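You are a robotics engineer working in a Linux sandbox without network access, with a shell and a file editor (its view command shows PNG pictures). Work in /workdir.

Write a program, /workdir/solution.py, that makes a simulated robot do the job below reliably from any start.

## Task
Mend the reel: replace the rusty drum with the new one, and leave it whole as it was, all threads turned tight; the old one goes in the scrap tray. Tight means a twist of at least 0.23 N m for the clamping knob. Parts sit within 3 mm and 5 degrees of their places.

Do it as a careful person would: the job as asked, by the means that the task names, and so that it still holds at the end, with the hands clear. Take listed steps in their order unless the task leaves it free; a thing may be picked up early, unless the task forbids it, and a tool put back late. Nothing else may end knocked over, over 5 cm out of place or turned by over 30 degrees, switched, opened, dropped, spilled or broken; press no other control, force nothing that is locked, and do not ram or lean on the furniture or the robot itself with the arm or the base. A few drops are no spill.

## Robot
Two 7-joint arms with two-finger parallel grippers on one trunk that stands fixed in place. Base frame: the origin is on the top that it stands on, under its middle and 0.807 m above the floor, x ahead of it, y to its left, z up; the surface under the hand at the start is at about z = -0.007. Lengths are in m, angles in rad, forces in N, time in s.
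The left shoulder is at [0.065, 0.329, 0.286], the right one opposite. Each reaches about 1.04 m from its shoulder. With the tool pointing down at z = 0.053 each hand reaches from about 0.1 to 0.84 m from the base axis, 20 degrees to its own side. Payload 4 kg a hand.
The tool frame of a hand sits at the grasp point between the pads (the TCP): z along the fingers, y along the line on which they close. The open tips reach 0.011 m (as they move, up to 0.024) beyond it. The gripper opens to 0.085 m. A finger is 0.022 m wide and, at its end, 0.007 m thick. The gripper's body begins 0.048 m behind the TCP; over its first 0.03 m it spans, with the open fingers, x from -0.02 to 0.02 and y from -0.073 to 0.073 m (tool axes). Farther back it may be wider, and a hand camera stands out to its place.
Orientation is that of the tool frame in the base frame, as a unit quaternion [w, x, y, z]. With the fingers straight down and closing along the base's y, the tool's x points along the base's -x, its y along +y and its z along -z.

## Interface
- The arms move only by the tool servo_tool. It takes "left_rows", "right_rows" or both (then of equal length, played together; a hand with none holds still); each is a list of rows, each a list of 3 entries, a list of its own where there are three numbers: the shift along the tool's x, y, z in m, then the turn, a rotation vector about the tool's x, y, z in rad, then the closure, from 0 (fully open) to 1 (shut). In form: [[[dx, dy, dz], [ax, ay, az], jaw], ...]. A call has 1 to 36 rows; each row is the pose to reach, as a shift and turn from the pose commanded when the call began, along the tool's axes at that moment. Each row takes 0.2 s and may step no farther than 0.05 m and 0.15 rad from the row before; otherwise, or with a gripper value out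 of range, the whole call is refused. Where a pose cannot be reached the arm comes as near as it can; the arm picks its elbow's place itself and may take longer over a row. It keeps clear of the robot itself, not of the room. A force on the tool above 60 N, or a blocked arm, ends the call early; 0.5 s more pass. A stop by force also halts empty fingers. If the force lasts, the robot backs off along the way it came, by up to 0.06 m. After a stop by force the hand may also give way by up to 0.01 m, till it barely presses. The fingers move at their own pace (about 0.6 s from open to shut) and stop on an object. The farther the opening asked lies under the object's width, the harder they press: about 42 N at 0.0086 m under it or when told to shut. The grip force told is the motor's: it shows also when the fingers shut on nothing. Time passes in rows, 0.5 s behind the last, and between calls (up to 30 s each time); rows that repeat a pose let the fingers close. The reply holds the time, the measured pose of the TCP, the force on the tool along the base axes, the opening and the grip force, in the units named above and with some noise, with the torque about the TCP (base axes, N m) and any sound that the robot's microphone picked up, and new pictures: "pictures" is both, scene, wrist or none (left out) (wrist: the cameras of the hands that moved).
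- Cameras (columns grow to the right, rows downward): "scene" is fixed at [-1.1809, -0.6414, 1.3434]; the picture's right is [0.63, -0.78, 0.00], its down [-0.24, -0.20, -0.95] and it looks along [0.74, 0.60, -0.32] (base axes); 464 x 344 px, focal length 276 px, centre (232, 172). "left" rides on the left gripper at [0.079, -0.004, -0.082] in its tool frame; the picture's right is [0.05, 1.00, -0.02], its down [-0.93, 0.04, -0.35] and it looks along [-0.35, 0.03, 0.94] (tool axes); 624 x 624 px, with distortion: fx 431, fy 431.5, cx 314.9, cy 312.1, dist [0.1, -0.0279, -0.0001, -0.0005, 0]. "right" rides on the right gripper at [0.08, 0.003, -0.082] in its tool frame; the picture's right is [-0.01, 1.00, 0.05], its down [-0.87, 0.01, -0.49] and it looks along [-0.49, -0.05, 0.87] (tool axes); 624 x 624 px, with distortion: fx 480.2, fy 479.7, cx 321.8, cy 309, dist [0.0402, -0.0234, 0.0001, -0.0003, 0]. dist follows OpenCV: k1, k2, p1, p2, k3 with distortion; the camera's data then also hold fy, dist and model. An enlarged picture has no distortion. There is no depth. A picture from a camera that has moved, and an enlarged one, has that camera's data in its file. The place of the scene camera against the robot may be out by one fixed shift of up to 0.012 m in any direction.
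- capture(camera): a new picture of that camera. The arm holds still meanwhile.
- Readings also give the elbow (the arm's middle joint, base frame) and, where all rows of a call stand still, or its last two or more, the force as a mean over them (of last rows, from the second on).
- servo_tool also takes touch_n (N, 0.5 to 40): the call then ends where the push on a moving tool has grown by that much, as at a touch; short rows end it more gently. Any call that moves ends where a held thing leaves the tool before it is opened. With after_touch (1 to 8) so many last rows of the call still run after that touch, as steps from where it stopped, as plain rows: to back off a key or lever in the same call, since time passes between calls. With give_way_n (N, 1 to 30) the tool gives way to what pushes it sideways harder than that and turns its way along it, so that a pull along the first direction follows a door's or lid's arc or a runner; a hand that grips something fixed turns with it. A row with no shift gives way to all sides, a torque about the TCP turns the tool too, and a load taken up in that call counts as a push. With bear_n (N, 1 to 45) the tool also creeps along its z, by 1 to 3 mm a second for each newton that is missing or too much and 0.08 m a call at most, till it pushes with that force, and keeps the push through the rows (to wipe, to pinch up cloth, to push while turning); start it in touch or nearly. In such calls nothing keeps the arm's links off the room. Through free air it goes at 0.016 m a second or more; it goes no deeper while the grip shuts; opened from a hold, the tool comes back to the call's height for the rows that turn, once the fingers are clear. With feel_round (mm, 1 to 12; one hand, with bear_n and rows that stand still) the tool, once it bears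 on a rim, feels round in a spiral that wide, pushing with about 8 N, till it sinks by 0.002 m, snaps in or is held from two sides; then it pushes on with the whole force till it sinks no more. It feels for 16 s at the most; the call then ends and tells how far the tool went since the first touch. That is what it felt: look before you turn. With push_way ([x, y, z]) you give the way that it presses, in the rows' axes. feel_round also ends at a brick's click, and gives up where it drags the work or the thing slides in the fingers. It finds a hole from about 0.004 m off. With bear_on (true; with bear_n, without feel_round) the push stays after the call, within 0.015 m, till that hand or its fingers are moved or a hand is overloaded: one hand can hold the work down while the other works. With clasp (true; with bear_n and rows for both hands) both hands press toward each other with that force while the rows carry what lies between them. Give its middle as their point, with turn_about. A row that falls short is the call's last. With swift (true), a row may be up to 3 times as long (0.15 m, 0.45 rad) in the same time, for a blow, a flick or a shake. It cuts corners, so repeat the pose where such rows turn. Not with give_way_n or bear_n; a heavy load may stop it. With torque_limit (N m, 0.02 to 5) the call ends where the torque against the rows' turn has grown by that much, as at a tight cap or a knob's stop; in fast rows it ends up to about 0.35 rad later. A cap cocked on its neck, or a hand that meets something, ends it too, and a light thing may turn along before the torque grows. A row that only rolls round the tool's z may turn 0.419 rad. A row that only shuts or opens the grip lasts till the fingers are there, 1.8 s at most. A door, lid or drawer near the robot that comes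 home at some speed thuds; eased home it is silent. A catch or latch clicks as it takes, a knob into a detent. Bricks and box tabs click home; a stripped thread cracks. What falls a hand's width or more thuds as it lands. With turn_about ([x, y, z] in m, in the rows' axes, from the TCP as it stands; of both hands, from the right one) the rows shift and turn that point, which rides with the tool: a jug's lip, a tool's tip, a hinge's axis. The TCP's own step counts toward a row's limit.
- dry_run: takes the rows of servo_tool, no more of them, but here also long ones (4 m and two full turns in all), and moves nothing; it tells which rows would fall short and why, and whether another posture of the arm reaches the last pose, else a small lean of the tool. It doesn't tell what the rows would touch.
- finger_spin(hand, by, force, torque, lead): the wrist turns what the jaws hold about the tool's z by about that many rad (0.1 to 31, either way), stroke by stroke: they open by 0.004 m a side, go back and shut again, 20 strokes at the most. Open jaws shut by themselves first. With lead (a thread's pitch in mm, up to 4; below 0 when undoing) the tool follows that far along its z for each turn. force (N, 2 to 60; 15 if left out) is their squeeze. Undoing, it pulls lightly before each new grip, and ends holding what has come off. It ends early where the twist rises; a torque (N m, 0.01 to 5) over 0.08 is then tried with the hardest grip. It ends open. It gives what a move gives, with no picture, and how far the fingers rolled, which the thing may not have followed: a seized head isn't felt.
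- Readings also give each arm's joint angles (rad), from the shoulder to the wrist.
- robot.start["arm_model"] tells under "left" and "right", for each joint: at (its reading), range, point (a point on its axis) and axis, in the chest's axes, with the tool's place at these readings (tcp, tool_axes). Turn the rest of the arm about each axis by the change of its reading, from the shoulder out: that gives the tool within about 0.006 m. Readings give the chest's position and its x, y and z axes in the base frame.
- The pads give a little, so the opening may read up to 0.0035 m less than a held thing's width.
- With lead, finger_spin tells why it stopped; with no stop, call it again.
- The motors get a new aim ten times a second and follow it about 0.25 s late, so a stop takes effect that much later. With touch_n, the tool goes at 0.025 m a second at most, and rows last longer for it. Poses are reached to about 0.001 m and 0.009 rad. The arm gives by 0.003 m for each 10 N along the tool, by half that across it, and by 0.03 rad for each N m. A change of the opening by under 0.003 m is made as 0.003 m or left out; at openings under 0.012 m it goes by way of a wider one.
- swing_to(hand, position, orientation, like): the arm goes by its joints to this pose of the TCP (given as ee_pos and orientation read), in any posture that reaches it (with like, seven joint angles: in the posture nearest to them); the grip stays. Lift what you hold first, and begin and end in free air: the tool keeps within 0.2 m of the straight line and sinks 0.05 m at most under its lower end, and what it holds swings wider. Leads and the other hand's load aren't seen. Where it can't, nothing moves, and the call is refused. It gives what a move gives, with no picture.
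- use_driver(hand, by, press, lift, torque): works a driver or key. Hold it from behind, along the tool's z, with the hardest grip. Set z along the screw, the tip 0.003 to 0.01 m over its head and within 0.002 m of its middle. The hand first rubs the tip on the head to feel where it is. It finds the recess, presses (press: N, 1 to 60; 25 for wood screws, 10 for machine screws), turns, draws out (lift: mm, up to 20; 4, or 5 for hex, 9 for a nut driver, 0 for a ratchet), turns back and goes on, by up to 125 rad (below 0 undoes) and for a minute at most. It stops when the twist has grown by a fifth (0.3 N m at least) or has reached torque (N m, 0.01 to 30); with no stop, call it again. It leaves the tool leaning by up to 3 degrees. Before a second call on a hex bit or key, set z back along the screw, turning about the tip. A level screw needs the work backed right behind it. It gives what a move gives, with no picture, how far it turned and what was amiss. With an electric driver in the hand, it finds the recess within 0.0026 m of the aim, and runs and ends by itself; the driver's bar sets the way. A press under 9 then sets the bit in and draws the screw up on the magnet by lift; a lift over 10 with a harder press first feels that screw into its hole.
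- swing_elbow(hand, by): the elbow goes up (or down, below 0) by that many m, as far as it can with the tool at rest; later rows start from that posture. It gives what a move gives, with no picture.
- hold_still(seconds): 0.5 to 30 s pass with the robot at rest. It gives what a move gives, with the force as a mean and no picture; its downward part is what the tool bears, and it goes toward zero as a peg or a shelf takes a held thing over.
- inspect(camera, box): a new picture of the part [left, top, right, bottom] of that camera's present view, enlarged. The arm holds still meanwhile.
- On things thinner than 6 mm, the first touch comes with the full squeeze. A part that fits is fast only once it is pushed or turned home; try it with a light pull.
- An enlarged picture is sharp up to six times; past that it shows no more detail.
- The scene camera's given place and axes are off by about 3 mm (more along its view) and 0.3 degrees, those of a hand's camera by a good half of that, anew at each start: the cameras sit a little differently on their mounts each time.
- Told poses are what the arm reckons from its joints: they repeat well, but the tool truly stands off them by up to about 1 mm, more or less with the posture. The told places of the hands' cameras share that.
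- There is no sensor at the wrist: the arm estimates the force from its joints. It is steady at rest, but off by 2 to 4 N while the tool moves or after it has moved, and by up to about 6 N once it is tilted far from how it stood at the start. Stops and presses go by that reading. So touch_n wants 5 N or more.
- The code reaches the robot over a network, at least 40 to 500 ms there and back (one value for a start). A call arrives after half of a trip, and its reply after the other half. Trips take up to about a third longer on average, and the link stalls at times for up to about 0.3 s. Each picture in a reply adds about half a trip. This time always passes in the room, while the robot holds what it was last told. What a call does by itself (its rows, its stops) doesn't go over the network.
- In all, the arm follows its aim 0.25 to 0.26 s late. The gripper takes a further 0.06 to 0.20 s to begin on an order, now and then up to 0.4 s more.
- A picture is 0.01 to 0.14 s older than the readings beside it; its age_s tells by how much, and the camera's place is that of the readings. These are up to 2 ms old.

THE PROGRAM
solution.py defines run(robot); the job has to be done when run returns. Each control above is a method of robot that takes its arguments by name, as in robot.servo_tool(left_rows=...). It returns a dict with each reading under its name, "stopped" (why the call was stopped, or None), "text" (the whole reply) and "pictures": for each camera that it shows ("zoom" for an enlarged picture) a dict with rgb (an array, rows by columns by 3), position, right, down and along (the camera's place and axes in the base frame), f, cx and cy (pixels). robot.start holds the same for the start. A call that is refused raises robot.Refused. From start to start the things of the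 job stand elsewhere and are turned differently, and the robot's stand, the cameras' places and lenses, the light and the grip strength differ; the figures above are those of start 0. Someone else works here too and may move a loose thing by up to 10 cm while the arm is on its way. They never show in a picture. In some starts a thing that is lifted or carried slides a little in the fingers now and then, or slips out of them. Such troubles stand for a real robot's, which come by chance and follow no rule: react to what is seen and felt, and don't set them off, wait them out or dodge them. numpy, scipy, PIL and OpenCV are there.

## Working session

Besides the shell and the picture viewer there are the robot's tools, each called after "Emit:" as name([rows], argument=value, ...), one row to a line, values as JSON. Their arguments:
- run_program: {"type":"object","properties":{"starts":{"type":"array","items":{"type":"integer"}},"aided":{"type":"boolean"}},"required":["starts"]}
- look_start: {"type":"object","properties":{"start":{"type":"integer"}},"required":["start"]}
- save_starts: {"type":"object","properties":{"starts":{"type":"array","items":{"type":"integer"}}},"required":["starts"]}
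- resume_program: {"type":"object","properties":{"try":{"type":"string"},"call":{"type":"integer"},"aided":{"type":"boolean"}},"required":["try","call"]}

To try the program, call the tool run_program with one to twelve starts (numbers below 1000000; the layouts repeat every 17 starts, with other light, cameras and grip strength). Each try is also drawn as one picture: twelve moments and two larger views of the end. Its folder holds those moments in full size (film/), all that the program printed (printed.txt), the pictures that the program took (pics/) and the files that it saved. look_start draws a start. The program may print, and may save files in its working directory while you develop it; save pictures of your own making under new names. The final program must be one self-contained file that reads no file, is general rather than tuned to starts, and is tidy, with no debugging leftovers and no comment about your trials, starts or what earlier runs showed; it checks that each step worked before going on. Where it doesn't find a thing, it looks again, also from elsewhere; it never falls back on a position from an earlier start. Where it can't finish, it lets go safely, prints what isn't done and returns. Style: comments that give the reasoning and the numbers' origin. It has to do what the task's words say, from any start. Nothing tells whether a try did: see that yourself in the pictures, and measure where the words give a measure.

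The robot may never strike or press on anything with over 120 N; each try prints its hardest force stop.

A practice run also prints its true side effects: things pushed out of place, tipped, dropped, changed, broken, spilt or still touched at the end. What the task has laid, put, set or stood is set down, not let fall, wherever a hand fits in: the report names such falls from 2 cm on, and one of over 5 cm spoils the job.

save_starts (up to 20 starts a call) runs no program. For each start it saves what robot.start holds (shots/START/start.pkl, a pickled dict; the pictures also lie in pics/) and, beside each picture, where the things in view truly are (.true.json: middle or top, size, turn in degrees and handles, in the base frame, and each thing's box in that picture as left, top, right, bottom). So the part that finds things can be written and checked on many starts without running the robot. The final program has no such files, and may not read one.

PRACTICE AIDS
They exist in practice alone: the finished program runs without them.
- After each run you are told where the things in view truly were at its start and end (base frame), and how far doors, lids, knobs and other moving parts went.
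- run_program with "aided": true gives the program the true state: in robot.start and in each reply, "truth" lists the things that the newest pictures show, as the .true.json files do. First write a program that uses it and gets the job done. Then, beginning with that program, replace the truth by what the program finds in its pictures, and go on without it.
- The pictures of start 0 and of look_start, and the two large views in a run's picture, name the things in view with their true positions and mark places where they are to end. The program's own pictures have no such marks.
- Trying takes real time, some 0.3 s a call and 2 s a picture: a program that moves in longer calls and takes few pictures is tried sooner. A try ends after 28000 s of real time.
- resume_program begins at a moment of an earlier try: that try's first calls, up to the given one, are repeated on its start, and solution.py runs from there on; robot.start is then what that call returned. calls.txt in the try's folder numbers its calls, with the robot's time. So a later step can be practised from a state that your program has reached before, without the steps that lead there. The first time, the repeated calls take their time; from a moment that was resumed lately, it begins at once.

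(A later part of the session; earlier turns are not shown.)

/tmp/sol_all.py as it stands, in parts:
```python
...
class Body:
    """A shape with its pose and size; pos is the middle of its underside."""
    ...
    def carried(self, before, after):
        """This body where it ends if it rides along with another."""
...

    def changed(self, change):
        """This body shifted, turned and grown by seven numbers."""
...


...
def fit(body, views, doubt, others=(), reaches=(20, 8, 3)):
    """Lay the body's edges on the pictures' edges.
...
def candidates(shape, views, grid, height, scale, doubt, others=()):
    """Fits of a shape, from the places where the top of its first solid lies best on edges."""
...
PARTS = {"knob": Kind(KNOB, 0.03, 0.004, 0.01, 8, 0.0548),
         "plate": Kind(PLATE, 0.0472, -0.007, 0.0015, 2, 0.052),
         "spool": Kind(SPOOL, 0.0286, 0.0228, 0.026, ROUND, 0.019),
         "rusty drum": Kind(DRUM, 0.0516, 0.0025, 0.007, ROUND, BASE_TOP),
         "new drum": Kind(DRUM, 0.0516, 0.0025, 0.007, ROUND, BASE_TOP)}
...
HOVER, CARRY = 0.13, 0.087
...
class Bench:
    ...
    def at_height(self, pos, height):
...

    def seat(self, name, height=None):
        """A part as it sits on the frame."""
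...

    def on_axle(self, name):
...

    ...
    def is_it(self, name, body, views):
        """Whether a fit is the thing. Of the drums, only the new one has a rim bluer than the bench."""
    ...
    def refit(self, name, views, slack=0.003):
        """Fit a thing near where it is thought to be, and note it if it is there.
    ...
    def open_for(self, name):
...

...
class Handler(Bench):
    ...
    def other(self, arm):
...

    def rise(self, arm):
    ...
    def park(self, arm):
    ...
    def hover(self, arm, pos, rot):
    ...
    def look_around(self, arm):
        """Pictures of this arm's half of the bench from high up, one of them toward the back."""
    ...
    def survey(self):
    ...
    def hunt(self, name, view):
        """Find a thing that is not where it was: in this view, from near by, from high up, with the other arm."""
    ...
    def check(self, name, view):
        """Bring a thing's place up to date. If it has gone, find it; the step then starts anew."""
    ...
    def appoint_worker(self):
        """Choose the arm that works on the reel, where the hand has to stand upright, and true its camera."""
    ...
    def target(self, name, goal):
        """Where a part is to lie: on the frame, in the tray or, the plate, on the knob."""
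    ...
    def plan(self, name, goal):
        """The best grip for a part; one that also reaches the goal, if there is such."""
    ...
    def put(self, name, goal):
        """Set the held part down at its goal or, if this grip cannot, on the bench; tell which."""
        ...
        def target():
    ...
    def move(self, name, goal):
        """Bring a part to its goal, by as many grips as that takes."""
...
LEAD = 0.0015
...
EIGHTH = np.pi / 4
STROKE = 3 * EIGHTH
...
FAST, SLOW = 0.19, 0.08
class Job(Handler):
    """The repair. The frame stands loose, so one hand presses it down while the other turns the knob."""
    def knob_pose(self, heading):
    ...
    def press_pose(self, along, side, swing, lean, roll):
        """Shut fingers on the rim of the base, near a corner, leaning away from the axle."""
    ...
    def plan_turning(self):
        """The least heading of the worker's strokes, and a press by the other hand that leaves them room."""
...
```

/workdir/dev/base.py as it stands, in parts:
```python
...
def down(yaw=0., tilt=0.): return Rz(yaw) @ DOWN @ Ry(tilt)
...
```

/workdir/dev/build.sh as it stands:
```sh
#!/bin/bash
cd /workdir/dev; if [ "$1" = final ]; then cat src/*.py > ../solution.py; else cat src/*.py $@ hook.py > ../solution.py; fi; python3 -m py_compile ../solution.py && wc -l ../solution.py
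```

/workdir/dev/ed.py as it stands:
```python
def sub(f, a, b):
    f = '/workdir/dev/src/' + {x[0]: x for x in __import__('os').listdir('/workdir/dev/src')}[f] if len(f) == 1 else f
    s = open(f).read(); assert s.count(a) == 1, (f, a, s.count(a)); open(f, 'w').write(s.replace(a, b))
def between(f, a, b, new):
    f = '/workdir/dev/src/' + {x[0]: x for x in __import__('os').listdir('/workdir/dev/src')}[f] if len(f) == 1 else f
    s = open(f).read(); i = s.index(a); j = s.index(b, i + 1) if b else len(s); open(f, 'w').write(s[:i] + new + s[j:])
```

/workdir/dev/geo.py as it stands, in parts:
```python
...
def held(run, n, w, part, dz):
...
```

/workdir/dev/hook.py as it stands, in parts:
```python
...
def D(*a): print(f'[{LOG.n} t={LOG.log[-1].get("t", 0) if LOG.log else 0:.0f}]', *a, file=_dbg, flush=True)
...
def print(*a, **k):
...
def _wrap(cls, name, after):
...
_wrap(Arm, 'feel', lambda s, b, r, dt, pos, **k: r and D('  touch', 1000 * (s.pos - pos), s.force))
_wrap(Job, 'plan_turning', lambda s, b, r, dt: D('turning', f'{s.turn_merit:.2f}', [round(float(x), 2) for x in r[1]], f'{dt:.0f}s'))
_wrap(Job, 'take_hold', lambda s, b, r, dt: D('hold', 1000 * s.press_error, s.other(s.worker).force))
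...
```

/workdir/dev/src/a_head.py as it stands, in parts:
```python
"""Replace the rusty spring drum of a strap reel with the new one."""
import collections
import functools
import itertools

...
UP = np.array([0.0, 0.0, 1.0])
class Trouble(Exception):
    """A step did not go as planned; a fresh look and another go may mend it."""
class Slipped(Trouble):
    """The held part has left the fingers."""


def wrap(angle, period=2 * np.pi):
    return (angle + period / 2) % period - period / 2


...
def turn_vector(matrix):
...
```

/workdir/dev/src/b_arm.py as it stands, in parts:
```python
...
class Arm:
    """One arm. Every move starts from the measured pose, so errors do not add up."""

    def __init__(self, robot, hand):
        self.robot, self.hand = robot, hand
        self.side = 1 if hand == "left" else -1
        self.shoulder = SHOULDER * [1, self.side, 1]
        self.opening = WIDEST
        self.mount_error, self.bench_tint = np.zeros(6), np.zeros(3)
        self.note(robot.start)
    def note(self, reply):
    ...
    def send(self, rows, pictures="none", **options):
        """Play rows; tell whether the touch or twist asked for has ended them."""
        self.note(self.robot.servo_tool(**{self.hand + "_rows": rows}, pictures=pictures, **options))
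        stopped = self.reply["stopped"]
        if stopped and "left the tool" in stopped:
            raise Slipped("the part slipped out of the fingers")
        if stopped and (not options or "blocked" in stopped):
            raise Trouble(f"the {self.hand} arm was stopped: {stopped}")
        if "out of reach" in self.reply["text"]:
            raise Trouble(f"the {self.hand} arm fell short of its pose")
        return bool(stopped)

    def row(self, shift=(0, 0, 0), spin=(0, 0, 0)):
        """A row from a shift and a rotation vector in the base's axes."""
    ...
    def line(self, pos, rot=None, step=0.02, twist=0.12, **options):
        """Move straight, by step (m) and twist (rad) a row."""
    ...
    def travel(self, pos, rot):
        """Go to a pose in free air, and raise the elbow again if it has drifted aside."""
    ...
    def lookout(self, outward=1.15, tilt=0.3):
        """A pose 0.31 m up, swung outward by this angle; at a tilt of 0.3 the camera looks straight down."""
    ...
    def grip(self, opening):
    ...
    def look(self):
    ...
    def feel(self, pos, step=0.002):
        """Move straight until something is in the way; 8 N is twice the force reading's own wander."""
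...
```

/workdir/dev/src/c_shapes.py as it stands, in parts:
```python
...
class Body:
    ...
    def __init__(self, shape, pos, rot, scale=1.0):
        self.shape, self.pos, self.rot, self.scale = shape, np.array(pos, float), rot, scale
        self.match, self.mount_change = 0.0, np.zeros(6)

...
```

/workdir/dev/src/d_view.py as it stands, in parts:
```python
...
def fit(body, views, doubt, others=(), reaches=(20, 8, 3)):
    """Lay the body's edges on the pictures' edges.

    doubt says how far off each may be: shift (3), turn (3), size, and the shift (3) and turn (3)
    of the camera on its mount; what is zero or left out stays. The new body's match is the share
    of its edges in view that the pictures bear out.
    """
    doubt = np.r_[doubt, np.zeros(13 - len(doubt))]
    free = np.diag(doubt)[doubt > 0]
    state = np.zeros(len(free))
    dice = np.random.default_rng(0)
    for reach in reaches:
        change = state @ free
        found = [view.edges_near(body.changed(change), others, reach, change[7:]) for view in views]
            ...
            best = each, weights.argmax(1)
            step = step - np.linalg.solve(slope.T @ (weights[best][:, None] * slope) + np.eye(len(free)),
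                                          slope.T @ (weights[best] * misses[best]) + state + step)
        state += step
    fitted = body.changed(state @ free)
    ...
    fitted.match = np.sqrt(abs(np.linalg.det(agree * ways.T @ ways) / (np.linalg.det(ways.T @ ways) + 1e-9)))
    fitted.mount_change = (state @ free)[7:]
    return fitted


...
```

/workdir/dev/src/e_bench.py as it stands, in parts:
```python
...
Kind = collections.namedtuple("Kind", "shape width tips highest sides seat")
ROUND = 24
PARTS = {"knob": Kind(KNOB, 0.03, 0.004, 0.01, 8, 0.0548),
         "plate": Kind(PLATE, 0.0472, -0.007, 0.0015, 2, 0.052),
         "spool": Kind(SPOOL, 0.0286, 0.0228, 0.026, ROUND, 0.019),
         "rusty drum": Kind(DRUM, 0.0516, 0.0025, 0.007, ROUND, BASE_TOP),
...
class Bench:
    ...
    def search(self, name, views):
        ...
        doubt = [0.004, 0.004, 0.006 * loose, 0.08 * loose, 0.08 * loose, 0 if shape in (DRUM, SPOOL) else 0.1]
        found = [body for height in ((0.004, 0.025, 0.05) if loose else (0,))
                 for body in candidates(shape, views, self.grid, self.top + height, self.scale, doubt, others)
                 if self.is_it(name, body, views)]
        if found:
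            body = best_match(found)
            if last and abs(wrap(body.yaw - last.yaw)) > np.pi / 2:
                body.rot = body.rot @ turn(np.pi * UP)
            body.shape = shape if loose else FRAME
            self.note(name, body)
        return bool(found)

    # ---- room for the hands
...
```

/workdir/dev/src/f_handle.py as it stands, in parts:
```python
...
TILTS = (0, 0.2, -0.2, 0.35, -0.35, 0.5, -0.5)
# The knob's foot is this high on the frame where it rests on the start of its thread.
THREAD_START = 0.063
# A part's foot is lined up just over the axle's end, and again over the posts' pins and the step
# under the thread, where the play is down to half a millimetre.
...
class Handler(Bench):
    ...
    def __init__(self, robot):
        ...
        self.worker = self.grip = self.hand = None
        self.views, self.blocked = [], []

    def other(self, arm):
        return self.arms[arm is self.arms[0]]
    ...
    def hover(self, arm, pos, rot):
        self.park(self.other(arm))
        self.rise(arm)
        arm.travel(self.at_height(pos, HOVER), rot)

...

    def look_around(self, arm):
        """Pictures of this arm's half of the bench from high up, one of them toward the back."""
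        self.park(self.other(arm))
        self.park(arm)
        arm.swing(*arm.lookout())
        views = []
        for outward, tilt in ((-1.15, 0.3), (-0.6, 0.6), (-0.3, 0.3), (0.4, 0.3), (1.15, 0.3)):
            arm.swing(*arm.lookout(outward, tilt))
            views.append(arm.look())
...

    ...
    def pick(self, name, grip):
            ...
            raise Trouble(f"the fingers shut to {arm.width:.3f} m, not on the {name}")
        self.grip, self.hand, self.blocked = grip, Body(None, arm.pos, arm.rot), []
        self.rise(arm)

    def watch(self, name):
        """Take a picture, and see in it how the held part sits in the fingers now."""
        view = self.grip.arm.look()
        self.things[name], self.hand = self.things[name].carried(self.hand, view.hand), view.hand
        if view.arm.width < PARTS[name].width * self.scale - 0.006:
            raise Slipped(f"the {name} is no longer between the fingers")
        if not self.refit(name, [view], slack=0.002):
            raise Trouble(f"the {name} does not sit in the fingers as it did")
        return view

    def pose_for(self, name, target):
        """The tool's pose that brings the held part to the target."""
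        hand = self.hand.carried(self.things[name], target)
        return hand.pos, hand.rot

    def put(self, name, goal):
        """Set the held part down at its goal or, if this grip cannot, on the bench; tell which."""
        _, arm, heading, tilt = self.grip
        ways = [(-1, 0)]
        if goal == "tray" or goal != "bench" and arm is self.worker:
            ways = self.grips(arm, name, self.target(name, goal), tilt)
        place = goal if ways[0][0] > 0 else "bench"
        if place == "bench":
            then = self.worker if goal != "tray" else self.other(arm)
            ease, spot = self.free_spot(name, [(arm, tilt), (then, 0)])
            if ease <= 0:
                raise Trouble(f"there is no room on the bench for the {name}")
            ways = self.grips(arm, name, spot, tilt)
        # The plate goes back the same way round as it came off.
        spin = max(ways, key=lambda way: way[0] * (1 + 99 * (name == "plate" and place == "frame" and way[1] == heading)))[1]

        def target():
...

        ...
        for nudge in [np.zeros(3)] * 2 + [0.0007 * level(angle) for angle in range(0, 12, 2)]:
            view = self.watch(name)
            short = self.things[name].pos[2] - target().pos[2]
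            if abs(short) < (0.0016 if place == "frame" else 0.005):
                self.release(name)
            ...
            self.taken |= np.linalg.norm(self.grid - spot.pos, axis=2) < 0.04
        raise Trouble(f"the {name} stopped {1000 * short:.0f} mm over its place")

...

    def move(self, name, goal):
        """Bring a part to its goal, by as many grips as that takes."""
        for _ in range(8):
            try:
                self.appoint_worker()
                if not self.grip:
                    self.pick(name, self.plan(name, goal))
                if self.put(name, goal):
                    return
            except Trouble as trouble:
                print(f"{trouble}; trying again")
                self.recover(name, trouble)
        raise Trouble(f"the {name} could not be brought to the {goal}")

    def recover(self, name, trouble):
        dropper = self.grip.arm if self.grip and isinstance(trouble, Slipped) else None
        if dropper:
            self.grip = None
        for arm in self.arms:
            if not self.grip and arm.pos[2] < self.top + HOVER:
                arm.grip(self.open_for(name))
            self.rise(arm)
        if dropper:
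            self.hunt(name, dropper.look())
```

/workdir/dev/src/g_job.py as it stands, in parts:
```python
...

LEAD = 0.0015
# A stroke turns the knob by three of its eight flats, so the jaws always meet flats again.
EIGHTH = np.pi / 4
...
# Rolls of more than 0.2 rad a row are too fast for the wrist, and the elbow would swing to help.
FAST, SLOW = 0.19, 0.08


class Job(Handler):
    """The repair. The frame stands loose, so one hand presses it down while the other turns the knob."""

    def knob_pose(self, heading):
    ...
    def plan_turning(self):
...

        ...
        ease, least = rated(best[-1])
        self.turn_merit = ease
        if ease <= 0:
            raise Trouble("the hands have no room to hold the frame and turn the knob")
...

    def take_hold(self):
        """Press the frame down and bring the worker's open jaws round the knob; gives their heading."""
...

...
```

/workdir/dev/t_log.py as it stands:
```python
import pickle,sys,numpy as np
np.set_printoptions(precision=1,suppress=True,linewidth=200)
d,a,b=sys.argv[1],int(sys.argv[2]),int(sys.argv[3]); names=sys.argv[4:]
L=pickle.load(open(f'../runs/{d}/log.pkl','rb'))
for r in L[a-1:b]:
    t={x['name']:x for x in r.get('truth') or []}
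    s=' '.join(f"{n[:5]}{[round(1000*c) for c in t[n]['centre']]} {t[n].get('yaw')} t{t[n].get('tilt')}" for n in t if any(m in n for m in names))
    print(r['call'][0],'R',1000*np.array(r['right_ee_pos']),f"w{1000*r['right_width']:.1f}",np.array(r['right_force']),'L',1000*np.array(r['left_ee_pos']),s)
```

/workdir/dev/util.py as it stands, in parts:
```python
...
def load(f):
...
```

```bash
cd /workdir/dev; cat > t_lift.py <<'E'
import pickle,sys,numpy as np
for d in sys.argv[1:]:
    L=pickle.load(open(f'../runs/{d}/log.pkl','rb')); o=[]
    for p,r in zip(L,L[1:]):
        if p['right_finger_force']>5 and 0.02<p['right_width']<0.06 and r['right_ee_pos'][2]-p['right_ee_pos'][2]>0.006:
            o.append((r['call'][0],round(p['right_width']*1000),p['right_force'][2],r['right_force'][2]))
    print(d,o)
E
python3 t_lift.py 023_start0 024_start0 024_start3 024_start6; python3 t_log.py 023_start0 60 75 frame knob | cut -c1-200; python3 t_log.py 024_start3 159 164 plate
```

```text
023_start0 [(182, 31, 0.4, -0.8), (205, 49, 4.8, -2.2), (228, 30, 0.4, -0.4), (251, 53, 0.3, -2.6), (274, 52, 0.9, -2.1), (283, 52, 0.6, -1.1), (292, 52, 1.1, -0.3), (315, 30, 0.5, -1.2), (329, 30, 0.5, -1.7), (352, 49, -0.8, -2.0), (376, 31, 1.2, 0.7), (386, 31, 1.0, -0.1), (396, 31, 1.6, -0.2), (406, 31, 1.1, 1.1), (416, 31, 0.7, -0.2)]
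024_start0 [(146, 31, 0.5, -14.8), (160, 31, -0.6, -0.4), (192, 31, 0.5, -15.4), (198, 31, -11.7, -13.5), (204, 31, -12.1, -14.0), (211, 31, -12.3, -14.9), (218, 31, -13.6, -15.1), (225, 31, -13.0, -14.4)]
024_start3 [(144, 30, 2.6, 0.7), (162, 48, 1.5, 0.2)]
024_start6 [(131, 30, 1.9, -13.0), (137, 30, -14.3, -12.5), (143, 30, -11.5, -14.1), (149, 30, -13.8, -13.2), (157, 30, -12.1, -14.0), (163, 30, -11.9, -12.0), (170, 30, -10.4, -14.1)]
60 R [188.   56.1  76.8] w44.8 [0.4 1.8 0.8] L [217.8 149.3  17.7] reel [187, 56, 29] -72.0 t0 clamp[187, 56, 59] -72.0 t0
61 R [188.   56.1  76.9] w44.8 [0.4 1.7 0.8] L [217.8 149.3  17.7] reel [187, 56, 29] -72.0 t0 clamp[187, 56, 59] -72.0 t0
62 R [188.5  56.2  76.8] w44.8 [0.6 0.3 0. ] L [217.9 149.3  17.7] reel [187, 56, 29] -72.0 t0 clamp[187, 56, 59] -72.0 t0
63 R [187.6  56.1  76.9] w44.8 [ 0.1  0.5 -0.7] L [217.9 149.3  17.7] reel [187, 56, 29] -72.0 t0 clamp[187, 56, 59] -72.0 t0
64 R [187.8  56.2  77.2] w44.8 [0.5 0.9 0.3] L [217.9 149.3  17.7] reel [187, 56, 29] -72.0 t0 clamp[187, 56, 59] -72.0 t0
65 R [187.7  56.2  77.3] w44.8 [-0.1  0.4 -0.2] L [217.9 149.3  17.7] reel [187, 56, 29] -72.0 t0 clamp[187, 56, 59] -72.0 t0
66 R [187.8  56.3  77.3] w30.8 [ 0.  -0.1 -0.4] L [217.9 149.3  17.7] reel [187, 56, 29] -72.0 t0 clamp[187, 56, 59] -72.0 t0
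67 R [187.6  56.3  77.7] w30.8 [0.2 0.2 3. ] L [217.8 149.3  17.7] reel [187, 56, 29] -72.0 t0 clamp[187, 56, 59] 108.0 t0
68 R [187.7  55.8  77. ] w44.8 [ 0.   1.1 -0.3] L [217.8 149.3  17.7] reel [187, 56, 29] -72.0 t0 clamp[187, 56, 59] 108.0 t0
69 R [187.7  55.6  76.9] w44.8 [-1.3  0.2 -0.5] L [217.8 149.3  17.7] reel [187, 56, 29] -72.0 t0 clamp[187, 56, 59] 108.0 t0
70 R [187.9  56.6  77.7] w44.8 [-0.8  0.8  0. ] L [217.8 149.3  17.7] reel [187, 56, 29] -72.0 t0 clamp[187, 56, 59] 108.0 t0
71 R [187.6  56.5  77.6] w44.8 [-0.7  1.1  0. ] L [217.8 149.3  17.7] reel [187, 56, 29] -72.0 t0 clamp[187, 56, 59] 108.0 t0
72 R [188.   55.5  77.8] w44.8 [0.8 0.3 0.9] L [217.8 149.3  17.7] reel [187, 56, 29] -72.0 t0 clamp[187, 56, 59] 108.0 t0
73 R [187.4  56.5  78.1] w30.8 [-0.5  1.6  1. ] L [217.8 149.3  17.7] reel [187, 56, 29] -72.0 t0 clamp[187, 56, 59] 108.0 t0
74 R [187.9  56.   78.4] w30.8 [-0.1 -1.3  3.9] L [217.8 149.3  17.7] reel [187, 56, 29] -72.0 t0 clamp[187, 56, 60] -71.0 t0
75 R [187.8  55.7  77.3] w45.2 [0.3 0.4 0.3] L [217.8 149.3  17.7] reel [187, 56, 29] -72.0 t0 clamp[187, 56, 60] -71.0 t0
159 R [393.6 244.7 125.9] w60.8 [ 0.7 -0.3  1.4] L [166.8 568.1 309.8] side [394, 245, 49] -98.0 t0
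160 R [394.  244.3  61.5] w60.8 [-0.2 -2.3  1. ] L [166.8 568.1 309.8] side [394, 245, 49] -98.0 t0
161 R [393.9 244.3  61.7] w47.6 [ 0.  -1.9  1.5] L [166.8 568.1 309.8] side [394, 245, 49] -98.0 t0
162 R [394.6 244.2 113.8] w36.8 [ 0.6 -0.1  0.2] L [166.8 568.1 309.8] side [394, 245, 49] -99.0 t0
163 R [394.8 244.6 113.8] w60.8 [ 0.5 -0.2 -0.3] L [166.8 568.1 309.8] side [394, 245, 49] -99.0 t0
164 R [394.9 244.5 125.8] w60.8 [ 1.3  0.8 -0.2] L [166.8 568.1 309.8] side [394, 245, 49] -99.0 t0
```

```bash
cd /workdir/dev; cat > /tmp/e.py <<'E'
from ed import *
sub('a','''    """The held part has left the fingers."""
''','''    """The held part has left the fingers."""


class Askew(Trouble):
    """The held part has to be laid down and gripped anew."""
''')
sub('a','import collections\n','import collections\nimport contextlib\n')
sub('b','''    """One arm. Every move starts from the measured pose, so errors do not add up."""''','''    """One arm. Its moves are reckoned from the measured pose, which trims away what it was off."""''')
sub('c','self.match, self.mount_change = 0.0, np.zeros(6)','self.match, self.evidence, self.mount_change = 0.0, 0.0, np.zeros(6)')
sub('d','''    fitted.mount_change = (state @ free)[7:]
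''','''    fitted.evidence, fitted.mount_change = agree.sum() / len(views), (state @ free)[7:]
''')
sub('d','''    of its edges in view that the pictures bear out.''','''    of its edges in view that the pictures bear out, its evidence their number in a picture.''')
between('e','        found = [body for height in ((0.004','            if last and abs','''        found = [body for height in ((0.004, 0.025, 0.05) if loose else (0,))
                 for body in candidates(shape, views, self.grid, self.top + height, self.scale, doubt, others)]
        if loose:
            # A part that slips over the axle falls back onto it.
            found += [fit(self.seat(name, height), views, [0.0007, 0.0007, *doubt[2:]], others)
                      for height in (None, THREAD_START)]
        found = [body for body in found if self.is_it(name, body, views)]
        if found:
            # A fit that lies mostly hidden can agree well by chance.
            body = max(found, key=lambda body: body.match ** 2 * body.evidence)
''')
sub('e','''ROUND = 24
''','''ROUND = 24
# The knob's foot is this high on the frame where it rests on the start of its thread.
THREAD_START = 0.063
''')
sub('f','''# The knob's foot is this high on the frame where it rests on the start of its thread.
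THREAD_START = 0.063
''','')
sub('f','''        self.park(self.other(arm))
        self.park(arm)
        arm.swing(*arm.lookout())''','''        self.park(arm)
        self.park(self.other(arm))
        arm.swing(*arm.lookout())''')
between('f','''        self.grip, self.hand, self.blocked = grip''','    def pose_for','''        self.grip, self.hand, self.blocked = grip, Body(None, arm.pos, arm.rot), []
        if self.on_axle(name) and not self.comes_off(arm):
            self.grip = None
            raise Trouble(f"the {name} takes the reel along")
        self.rise(arm)

    def comes_off(self, arm):
        """Lift what is gripped on the axle a little; if the whole reel hangs on it, go back down.

        A part weighs under 2 N and the reel about 14 N, under which the arm gives by 4 mm.
        """
        low = arm.pos
        arm.line(low + 0.004 * UP, step=0.002)
        free = arm.force[2] > -6
        if not free:
            arm.line(arm.pos - 0.004 * UP, step=0.002)
        return free

    def watch(self, name):
        """Take a picture and see in it how the held part sits now; gives it and whether that could be seen."""
        view = self.grip.arm.look()
        held, self.hand = self.things[name].carried(self.hand, view.hand), view.hand
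        # Between flat pads a part can only slide down and swing about the line on which they close.
        for slide, swing in itertools.product((0, 0.006), (0, 0.2, -0.2)):
            moved = self.hand.changed(np.r_[-slide * UP, swing * self.hand.rot[:, 1], 0])
            self.things[name] = held.carried(self.hand, moved)
            if view.arm.width < PARTS[name].width * self.scale - 0.006:
                raise Slipped(f"the {name} is no longer between the fingers")
            if self.refit(name, [view], slack=0.002):
                return view, True
        self.things[name] = held
        return view, False

''')
sub('f','''        low = arm.pos
        arm.line(low + 0.004 * UP, step=0.002)''','''        arm.line(arm.pos + 0.004 * UP, step=0.002)''')
sub('f','''            view = self.watch(name)
            short = self.things[name].pos[2] - target().pos[2]
            if abs(short) < (0.0016 if place == "frame" else 0.005):''','''            view, seen = self.watch(name)
            if place in ("frame", "knob") and not (seen and self.things[name].tilt < 0.25):
                raise Askew(f"the {name} no longer sits square in the fingers")
            short = self.things[name].pos[2] - target().pos[2]
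            if abs(short) < (0.0016 if place == "frame" else 0.005 if seen else 0.02):''')
sub('f','''        raise Trouble(f"the {name} stopped {1000''','''        raise Askew(f"the {name} stopped {1000''')
between('f','    def move(self','','''    def move(self, name, goal):
        """Bring a part to its goal, by as many grips as that takes."""
        trouble = None
        for _ in range(10):
            try:
                if trouble:
                    self.recover(name, trouble)
                trouble = None
                if not self.grip:
                    self.appoint_worker()
                    self.pick(name, self.plan(name, goal))
                if self.put(name, goal):
                    return
            except Trouble as error:
                print(f"{error}; trying again")
                trouble = error
        raise Trouble(f"the {name} could not be brought to the {goal}")

    def recover(self, name, trouble):
        """Get the hands up, and find a part that has slipped or lay down one that is held badly."""
        dropper = self.grip.arm if self.grip and isinstance(trouble, Slipped) else None
        if dropper:
            self.grip = None
        for arm in self.arms:
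            if not self.grip and arm.pos[2] < self.top + HOVER + 0.05:
                arm.grip(self.open_for(name))
            self.rise(arm)
        if dropper:
            self.hunt(name, dropper.look())
        elif self.grip and isinstance(trouble, Askew):
            self.put(name, "bench")
''')
sub('g','LEAD = 0.0015\n','# The axle\'s thread is an M8.\nLEAD = 0.00125\n')
between('g','    def take_hold','','''    def press_frame(self, helper, press):
        helper.opening = 0
        self.hover(helper, *self.press_pose(*press))
        self.check("frame", helper.look())
        pos, rot = self.press_pose(*press)
        helper.line(self.at_height(pos, HOVER), rot)
        helper.feel(pos + 0.003 * UP, step=0.005)
        helper.send([helper.row()] * 8, bear_n=25, push_way=(-UP @ helper.rot).tolist(), bear_on=True)
        if np.linalg.norm(helper.pos - pos) > 0.006:
            raise Trouble("the fingers did not come down on the frame's base")

    @contextlib.contextmanager
    def hands_on(self):
        """Press the frame down and bring the worker's open jaws round the knob; gives their least heading.

        Whatever happens then, the hands leave the way they came, as no other way is known to be clear.
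        """
        arm, helper = self.worker, self.other(self.worker)
        self.park(arm)
        least, press = self.plan_turning()
        self.press_frame(helper, press)
        try:
            pos, rot = self.knob_pose(least)
            arm.opening = self.open_for("knob")
            arm.travel(self.at_height(pos, HOVER), rot)
            self.check("knob", arm.look())
            pos, rot = self.knob_pose(least)
            arm.line(self.at_height(pos, HOVER), rot)
            if arm.feel(pos, step=0.005) and arm.feel(pos):
                raise Trouble("a finger met something beside the knob")
            try:
                yield least
            finally:
                arm.grip(self.open_for("knob"))
                arm.line(arm.pos, rot, twist=FAST)
            self.rise(arm)
            self.check("knob", arm.look())
        finally:
            self.park(arm)
            self.park(helper)

    def stroke(self, start, end, twist, **options):
        """Bring the open jaws to one heading, grip, and turn toward the other; gives the heading reached."""
        arm, width = self.worker, PARTS["knob"].width * self.scale
        pos, rot = self.knob_pose(start)
        # The knob draws a turning hand round its own axis, so the hand is only lined up while it is free.
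        arm.grip(self.open_for("knob"))
        arm.line(arm.pos, rot, twist=FAST)
        if np.linalg.norm(arm.pos - pos) > 0.001:
            arm.line(pos, rot)
        arm.grip(width - 0.01)
        if abs(arm.width - width) > 0.004:
            raise Trouble("the fingers did not shut on the knob")
        climb = LEAD / (2 * np.pi)
        arm.line(arm.pos + climb * (end - start) * UP, self.knob_pose(end)[1], twist=twist, **options)
        turned = turn_vector(arm.rot @ rot.T)[2]
        self.things["knob"].pos[2] += np.clip(climb * turned, -self.knob_over(), -self.knob_over(THREAD_START))
        return start + turned

    def knob_over(self, height=None):
        """How far the knob is over this height on the frame, or over its seat."""
        return self.things["knob"].pos[2] - self.seat("knob", height).pos[2]

    def unscrew(self):
        """Undo the knob until a pull shows that it is off its thread, and leave it on the axle."""
        with self.hands_on() as least:
            for count in range(MOST_STROKES):
                self.stroke(least, least + STROKE, FAST if count else SLOW)
                if self.knob_over(THREAD_START) > -0.0002 and self.comes_off(self.worker):
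                    self.worker.line(self.worker.pos - 0.0035 * UP, step=0.002)
                    return
        raise Trouble("the knob does not come off its thread")

    def screw(self):
        """Run the knob down until two strokes in a row end at the twist of TIGHT."""
        with self.hands_on() as least:
            heading, firm = least, 0
            for _ in range(MOST_STROKES):
                start = heading + (least + STROKE + 0.1 - heading) // EIGHTH * EIGHTH
                heading = self.stroke(start, least, SLOW if firm or self.knob_over() < LEAD else FAST,
                                      torque_limit=TIGHT)
                firm = firm + 1 if self.worker.reply["stopped"] else 0
                if firm == 2:
                    break
        if firm < 2 or self.knob_over() > 0.0012:
            raise Trouble(f"the knob is not tight on the plate but {1000 * self.knob_over():.1f} mm over it")

    def pick(self, name, grip):
        if name == "knob" and self.on_axle(name):
            self.unscrew()
        super().pick(name, grip)

    def close_up(self):
        """Put the knob on and tighten it; if that fails twice, take it off and start its thread anew."""
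        for count in range(6):
            if count % 2 == 0 or not self.on_axle("knob"):
                self.move("knob", "frame")
            try:
                self.appoint_worker()
                return self.screw()
            except Trouble as trouble:
                print(f"{trouble}; trying again")
        raise Trouble("the knob could not be tightened")


def run(robot):
    job = Job(robot)
    job.survey()
    for name, goal in (("knob", "bench"), ("plate", "knob"), ("spool", "bench"), ("rusty drum", "tray"),
                       ("new drum", "frame"), ("spool", "frame"), ("plate", "frame")):
        job.move(name, goal)
    job.close_up()
''')
sub('g','''FAST, SLOW = 0.19, 0.08
''','''FAST, SLOW = 0.19, 0.08
# The thread is about 8.5 mm long, which is 18 strokes.
MOST_STROKES = 28
# 0.23 N m are asked for, and the torque reading wanders by up to 0.2 N m.
TIGHT = 0.5
''')
sub('g','''        self.turn_merit = ease
''','')
between('/workdir/dev/hook.py',"_wrap(Job, 'plan_turning'",'','''_wrap(Job, 'plan_turning', lambda s, b, r, dt: D('turning', [round(float(x), 2) for x in r[1]], f'{dt:.0f}s'))
_wrap(Job, 'press_frame', lambda s, b, r, dt, h, p: D('hold', 1000 * (h.pos - s.press_pose(*p)[0]), h.force))
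_wrap(Handler, 'comes_off', lambda s, b, r, dt, a: D('  comes_off', r, a.force))
_wrap(Job, 'stroke', lambda s, b, r, dt, *a, **k: D('  stroke', s.worker.reply['stopped'] and 'STOP', f'{r - a[0]:.2f} tq {s.worker.torque[2] - LOG.log[-2][s.worker.hand + "_ft_torque"][2]:.2f} w {1000 * s.worker.width:.1f} over {1000 * s.knob_over():.1f}', s.worker.force, 1000 * (s.worker.pos - s.knob_pose(0)[0]), f'H {s.worker.reply[s.other(s.worker).hand + "_force"][2]}'))
''')
E
python3 - < /tmp/e.py && ./build.sh
```

```text
1445 ../solution.py
```

```bash
cd /workdir/dev; cat > /tmp/e.py <<'E'
from ed import *
sub('g','''        self.press_frame(helper, press)
        try:
''','''        try:
            self.press_frame(helper, press)
''')
sub('f','''        # The plate goes back the same way round as it came off.
        spin = max(ways, key=lambda way: way[0] * (1 + 99 * (name == "plate" and place == "frame" and way[1] == heading)))[1]
''','''        # The plate and the spool go back the same way round as they came off.
        same = place == "frame" and name in ("plate", "spool")
        spin = heading if same and any(ease > 0 and way == heading for ease, way in ways) else ways[0][1]
''')
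sub('b','''        self.note(self.robot.servo_tool(**{self.hand + "_rows": rows}, pictures=pictures, **options))
''','''        try:
            self.note(self.robot.servo_tool(**{self.hand + "_rows": rows}, pictures=pictures, **options))
        except self.robot.Refused as refusal:
            raise Trouble(f"a move was refused: {refusal}") from refusal
''')
sub('f','''    def look_around(self, arm):
        """Pictures of this arm's half of the bench from high up, one of them toward the back."""''','''    def look_around(self, arm):
        """Pictures of this arm's half of the bench from high up, each time from somewhat other places."""''')
sub('f','''        views = []
        for outward, tilt in (''','''        views, change = [], next(self.changes[arm])
        for outward, tilt in (''')
sub('f','''arm.swing(*arm.lookout(outward, tilt))''','''arm.swing(*arm.lookout(outward + change * (abs(outward) < 1), tilt + change / 2))''')
sub('f','''        self.views, self.blocked = [], []
''','''        self.views, self.blocked = [], []
        self.changes = {arm: itertools.cycle((0, 0.2, -0.2)) for arm in self.arms}
''')
E
python3 - < /tmp/e.py && ./build.sh
```

```text
1450 ../solution.py
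```

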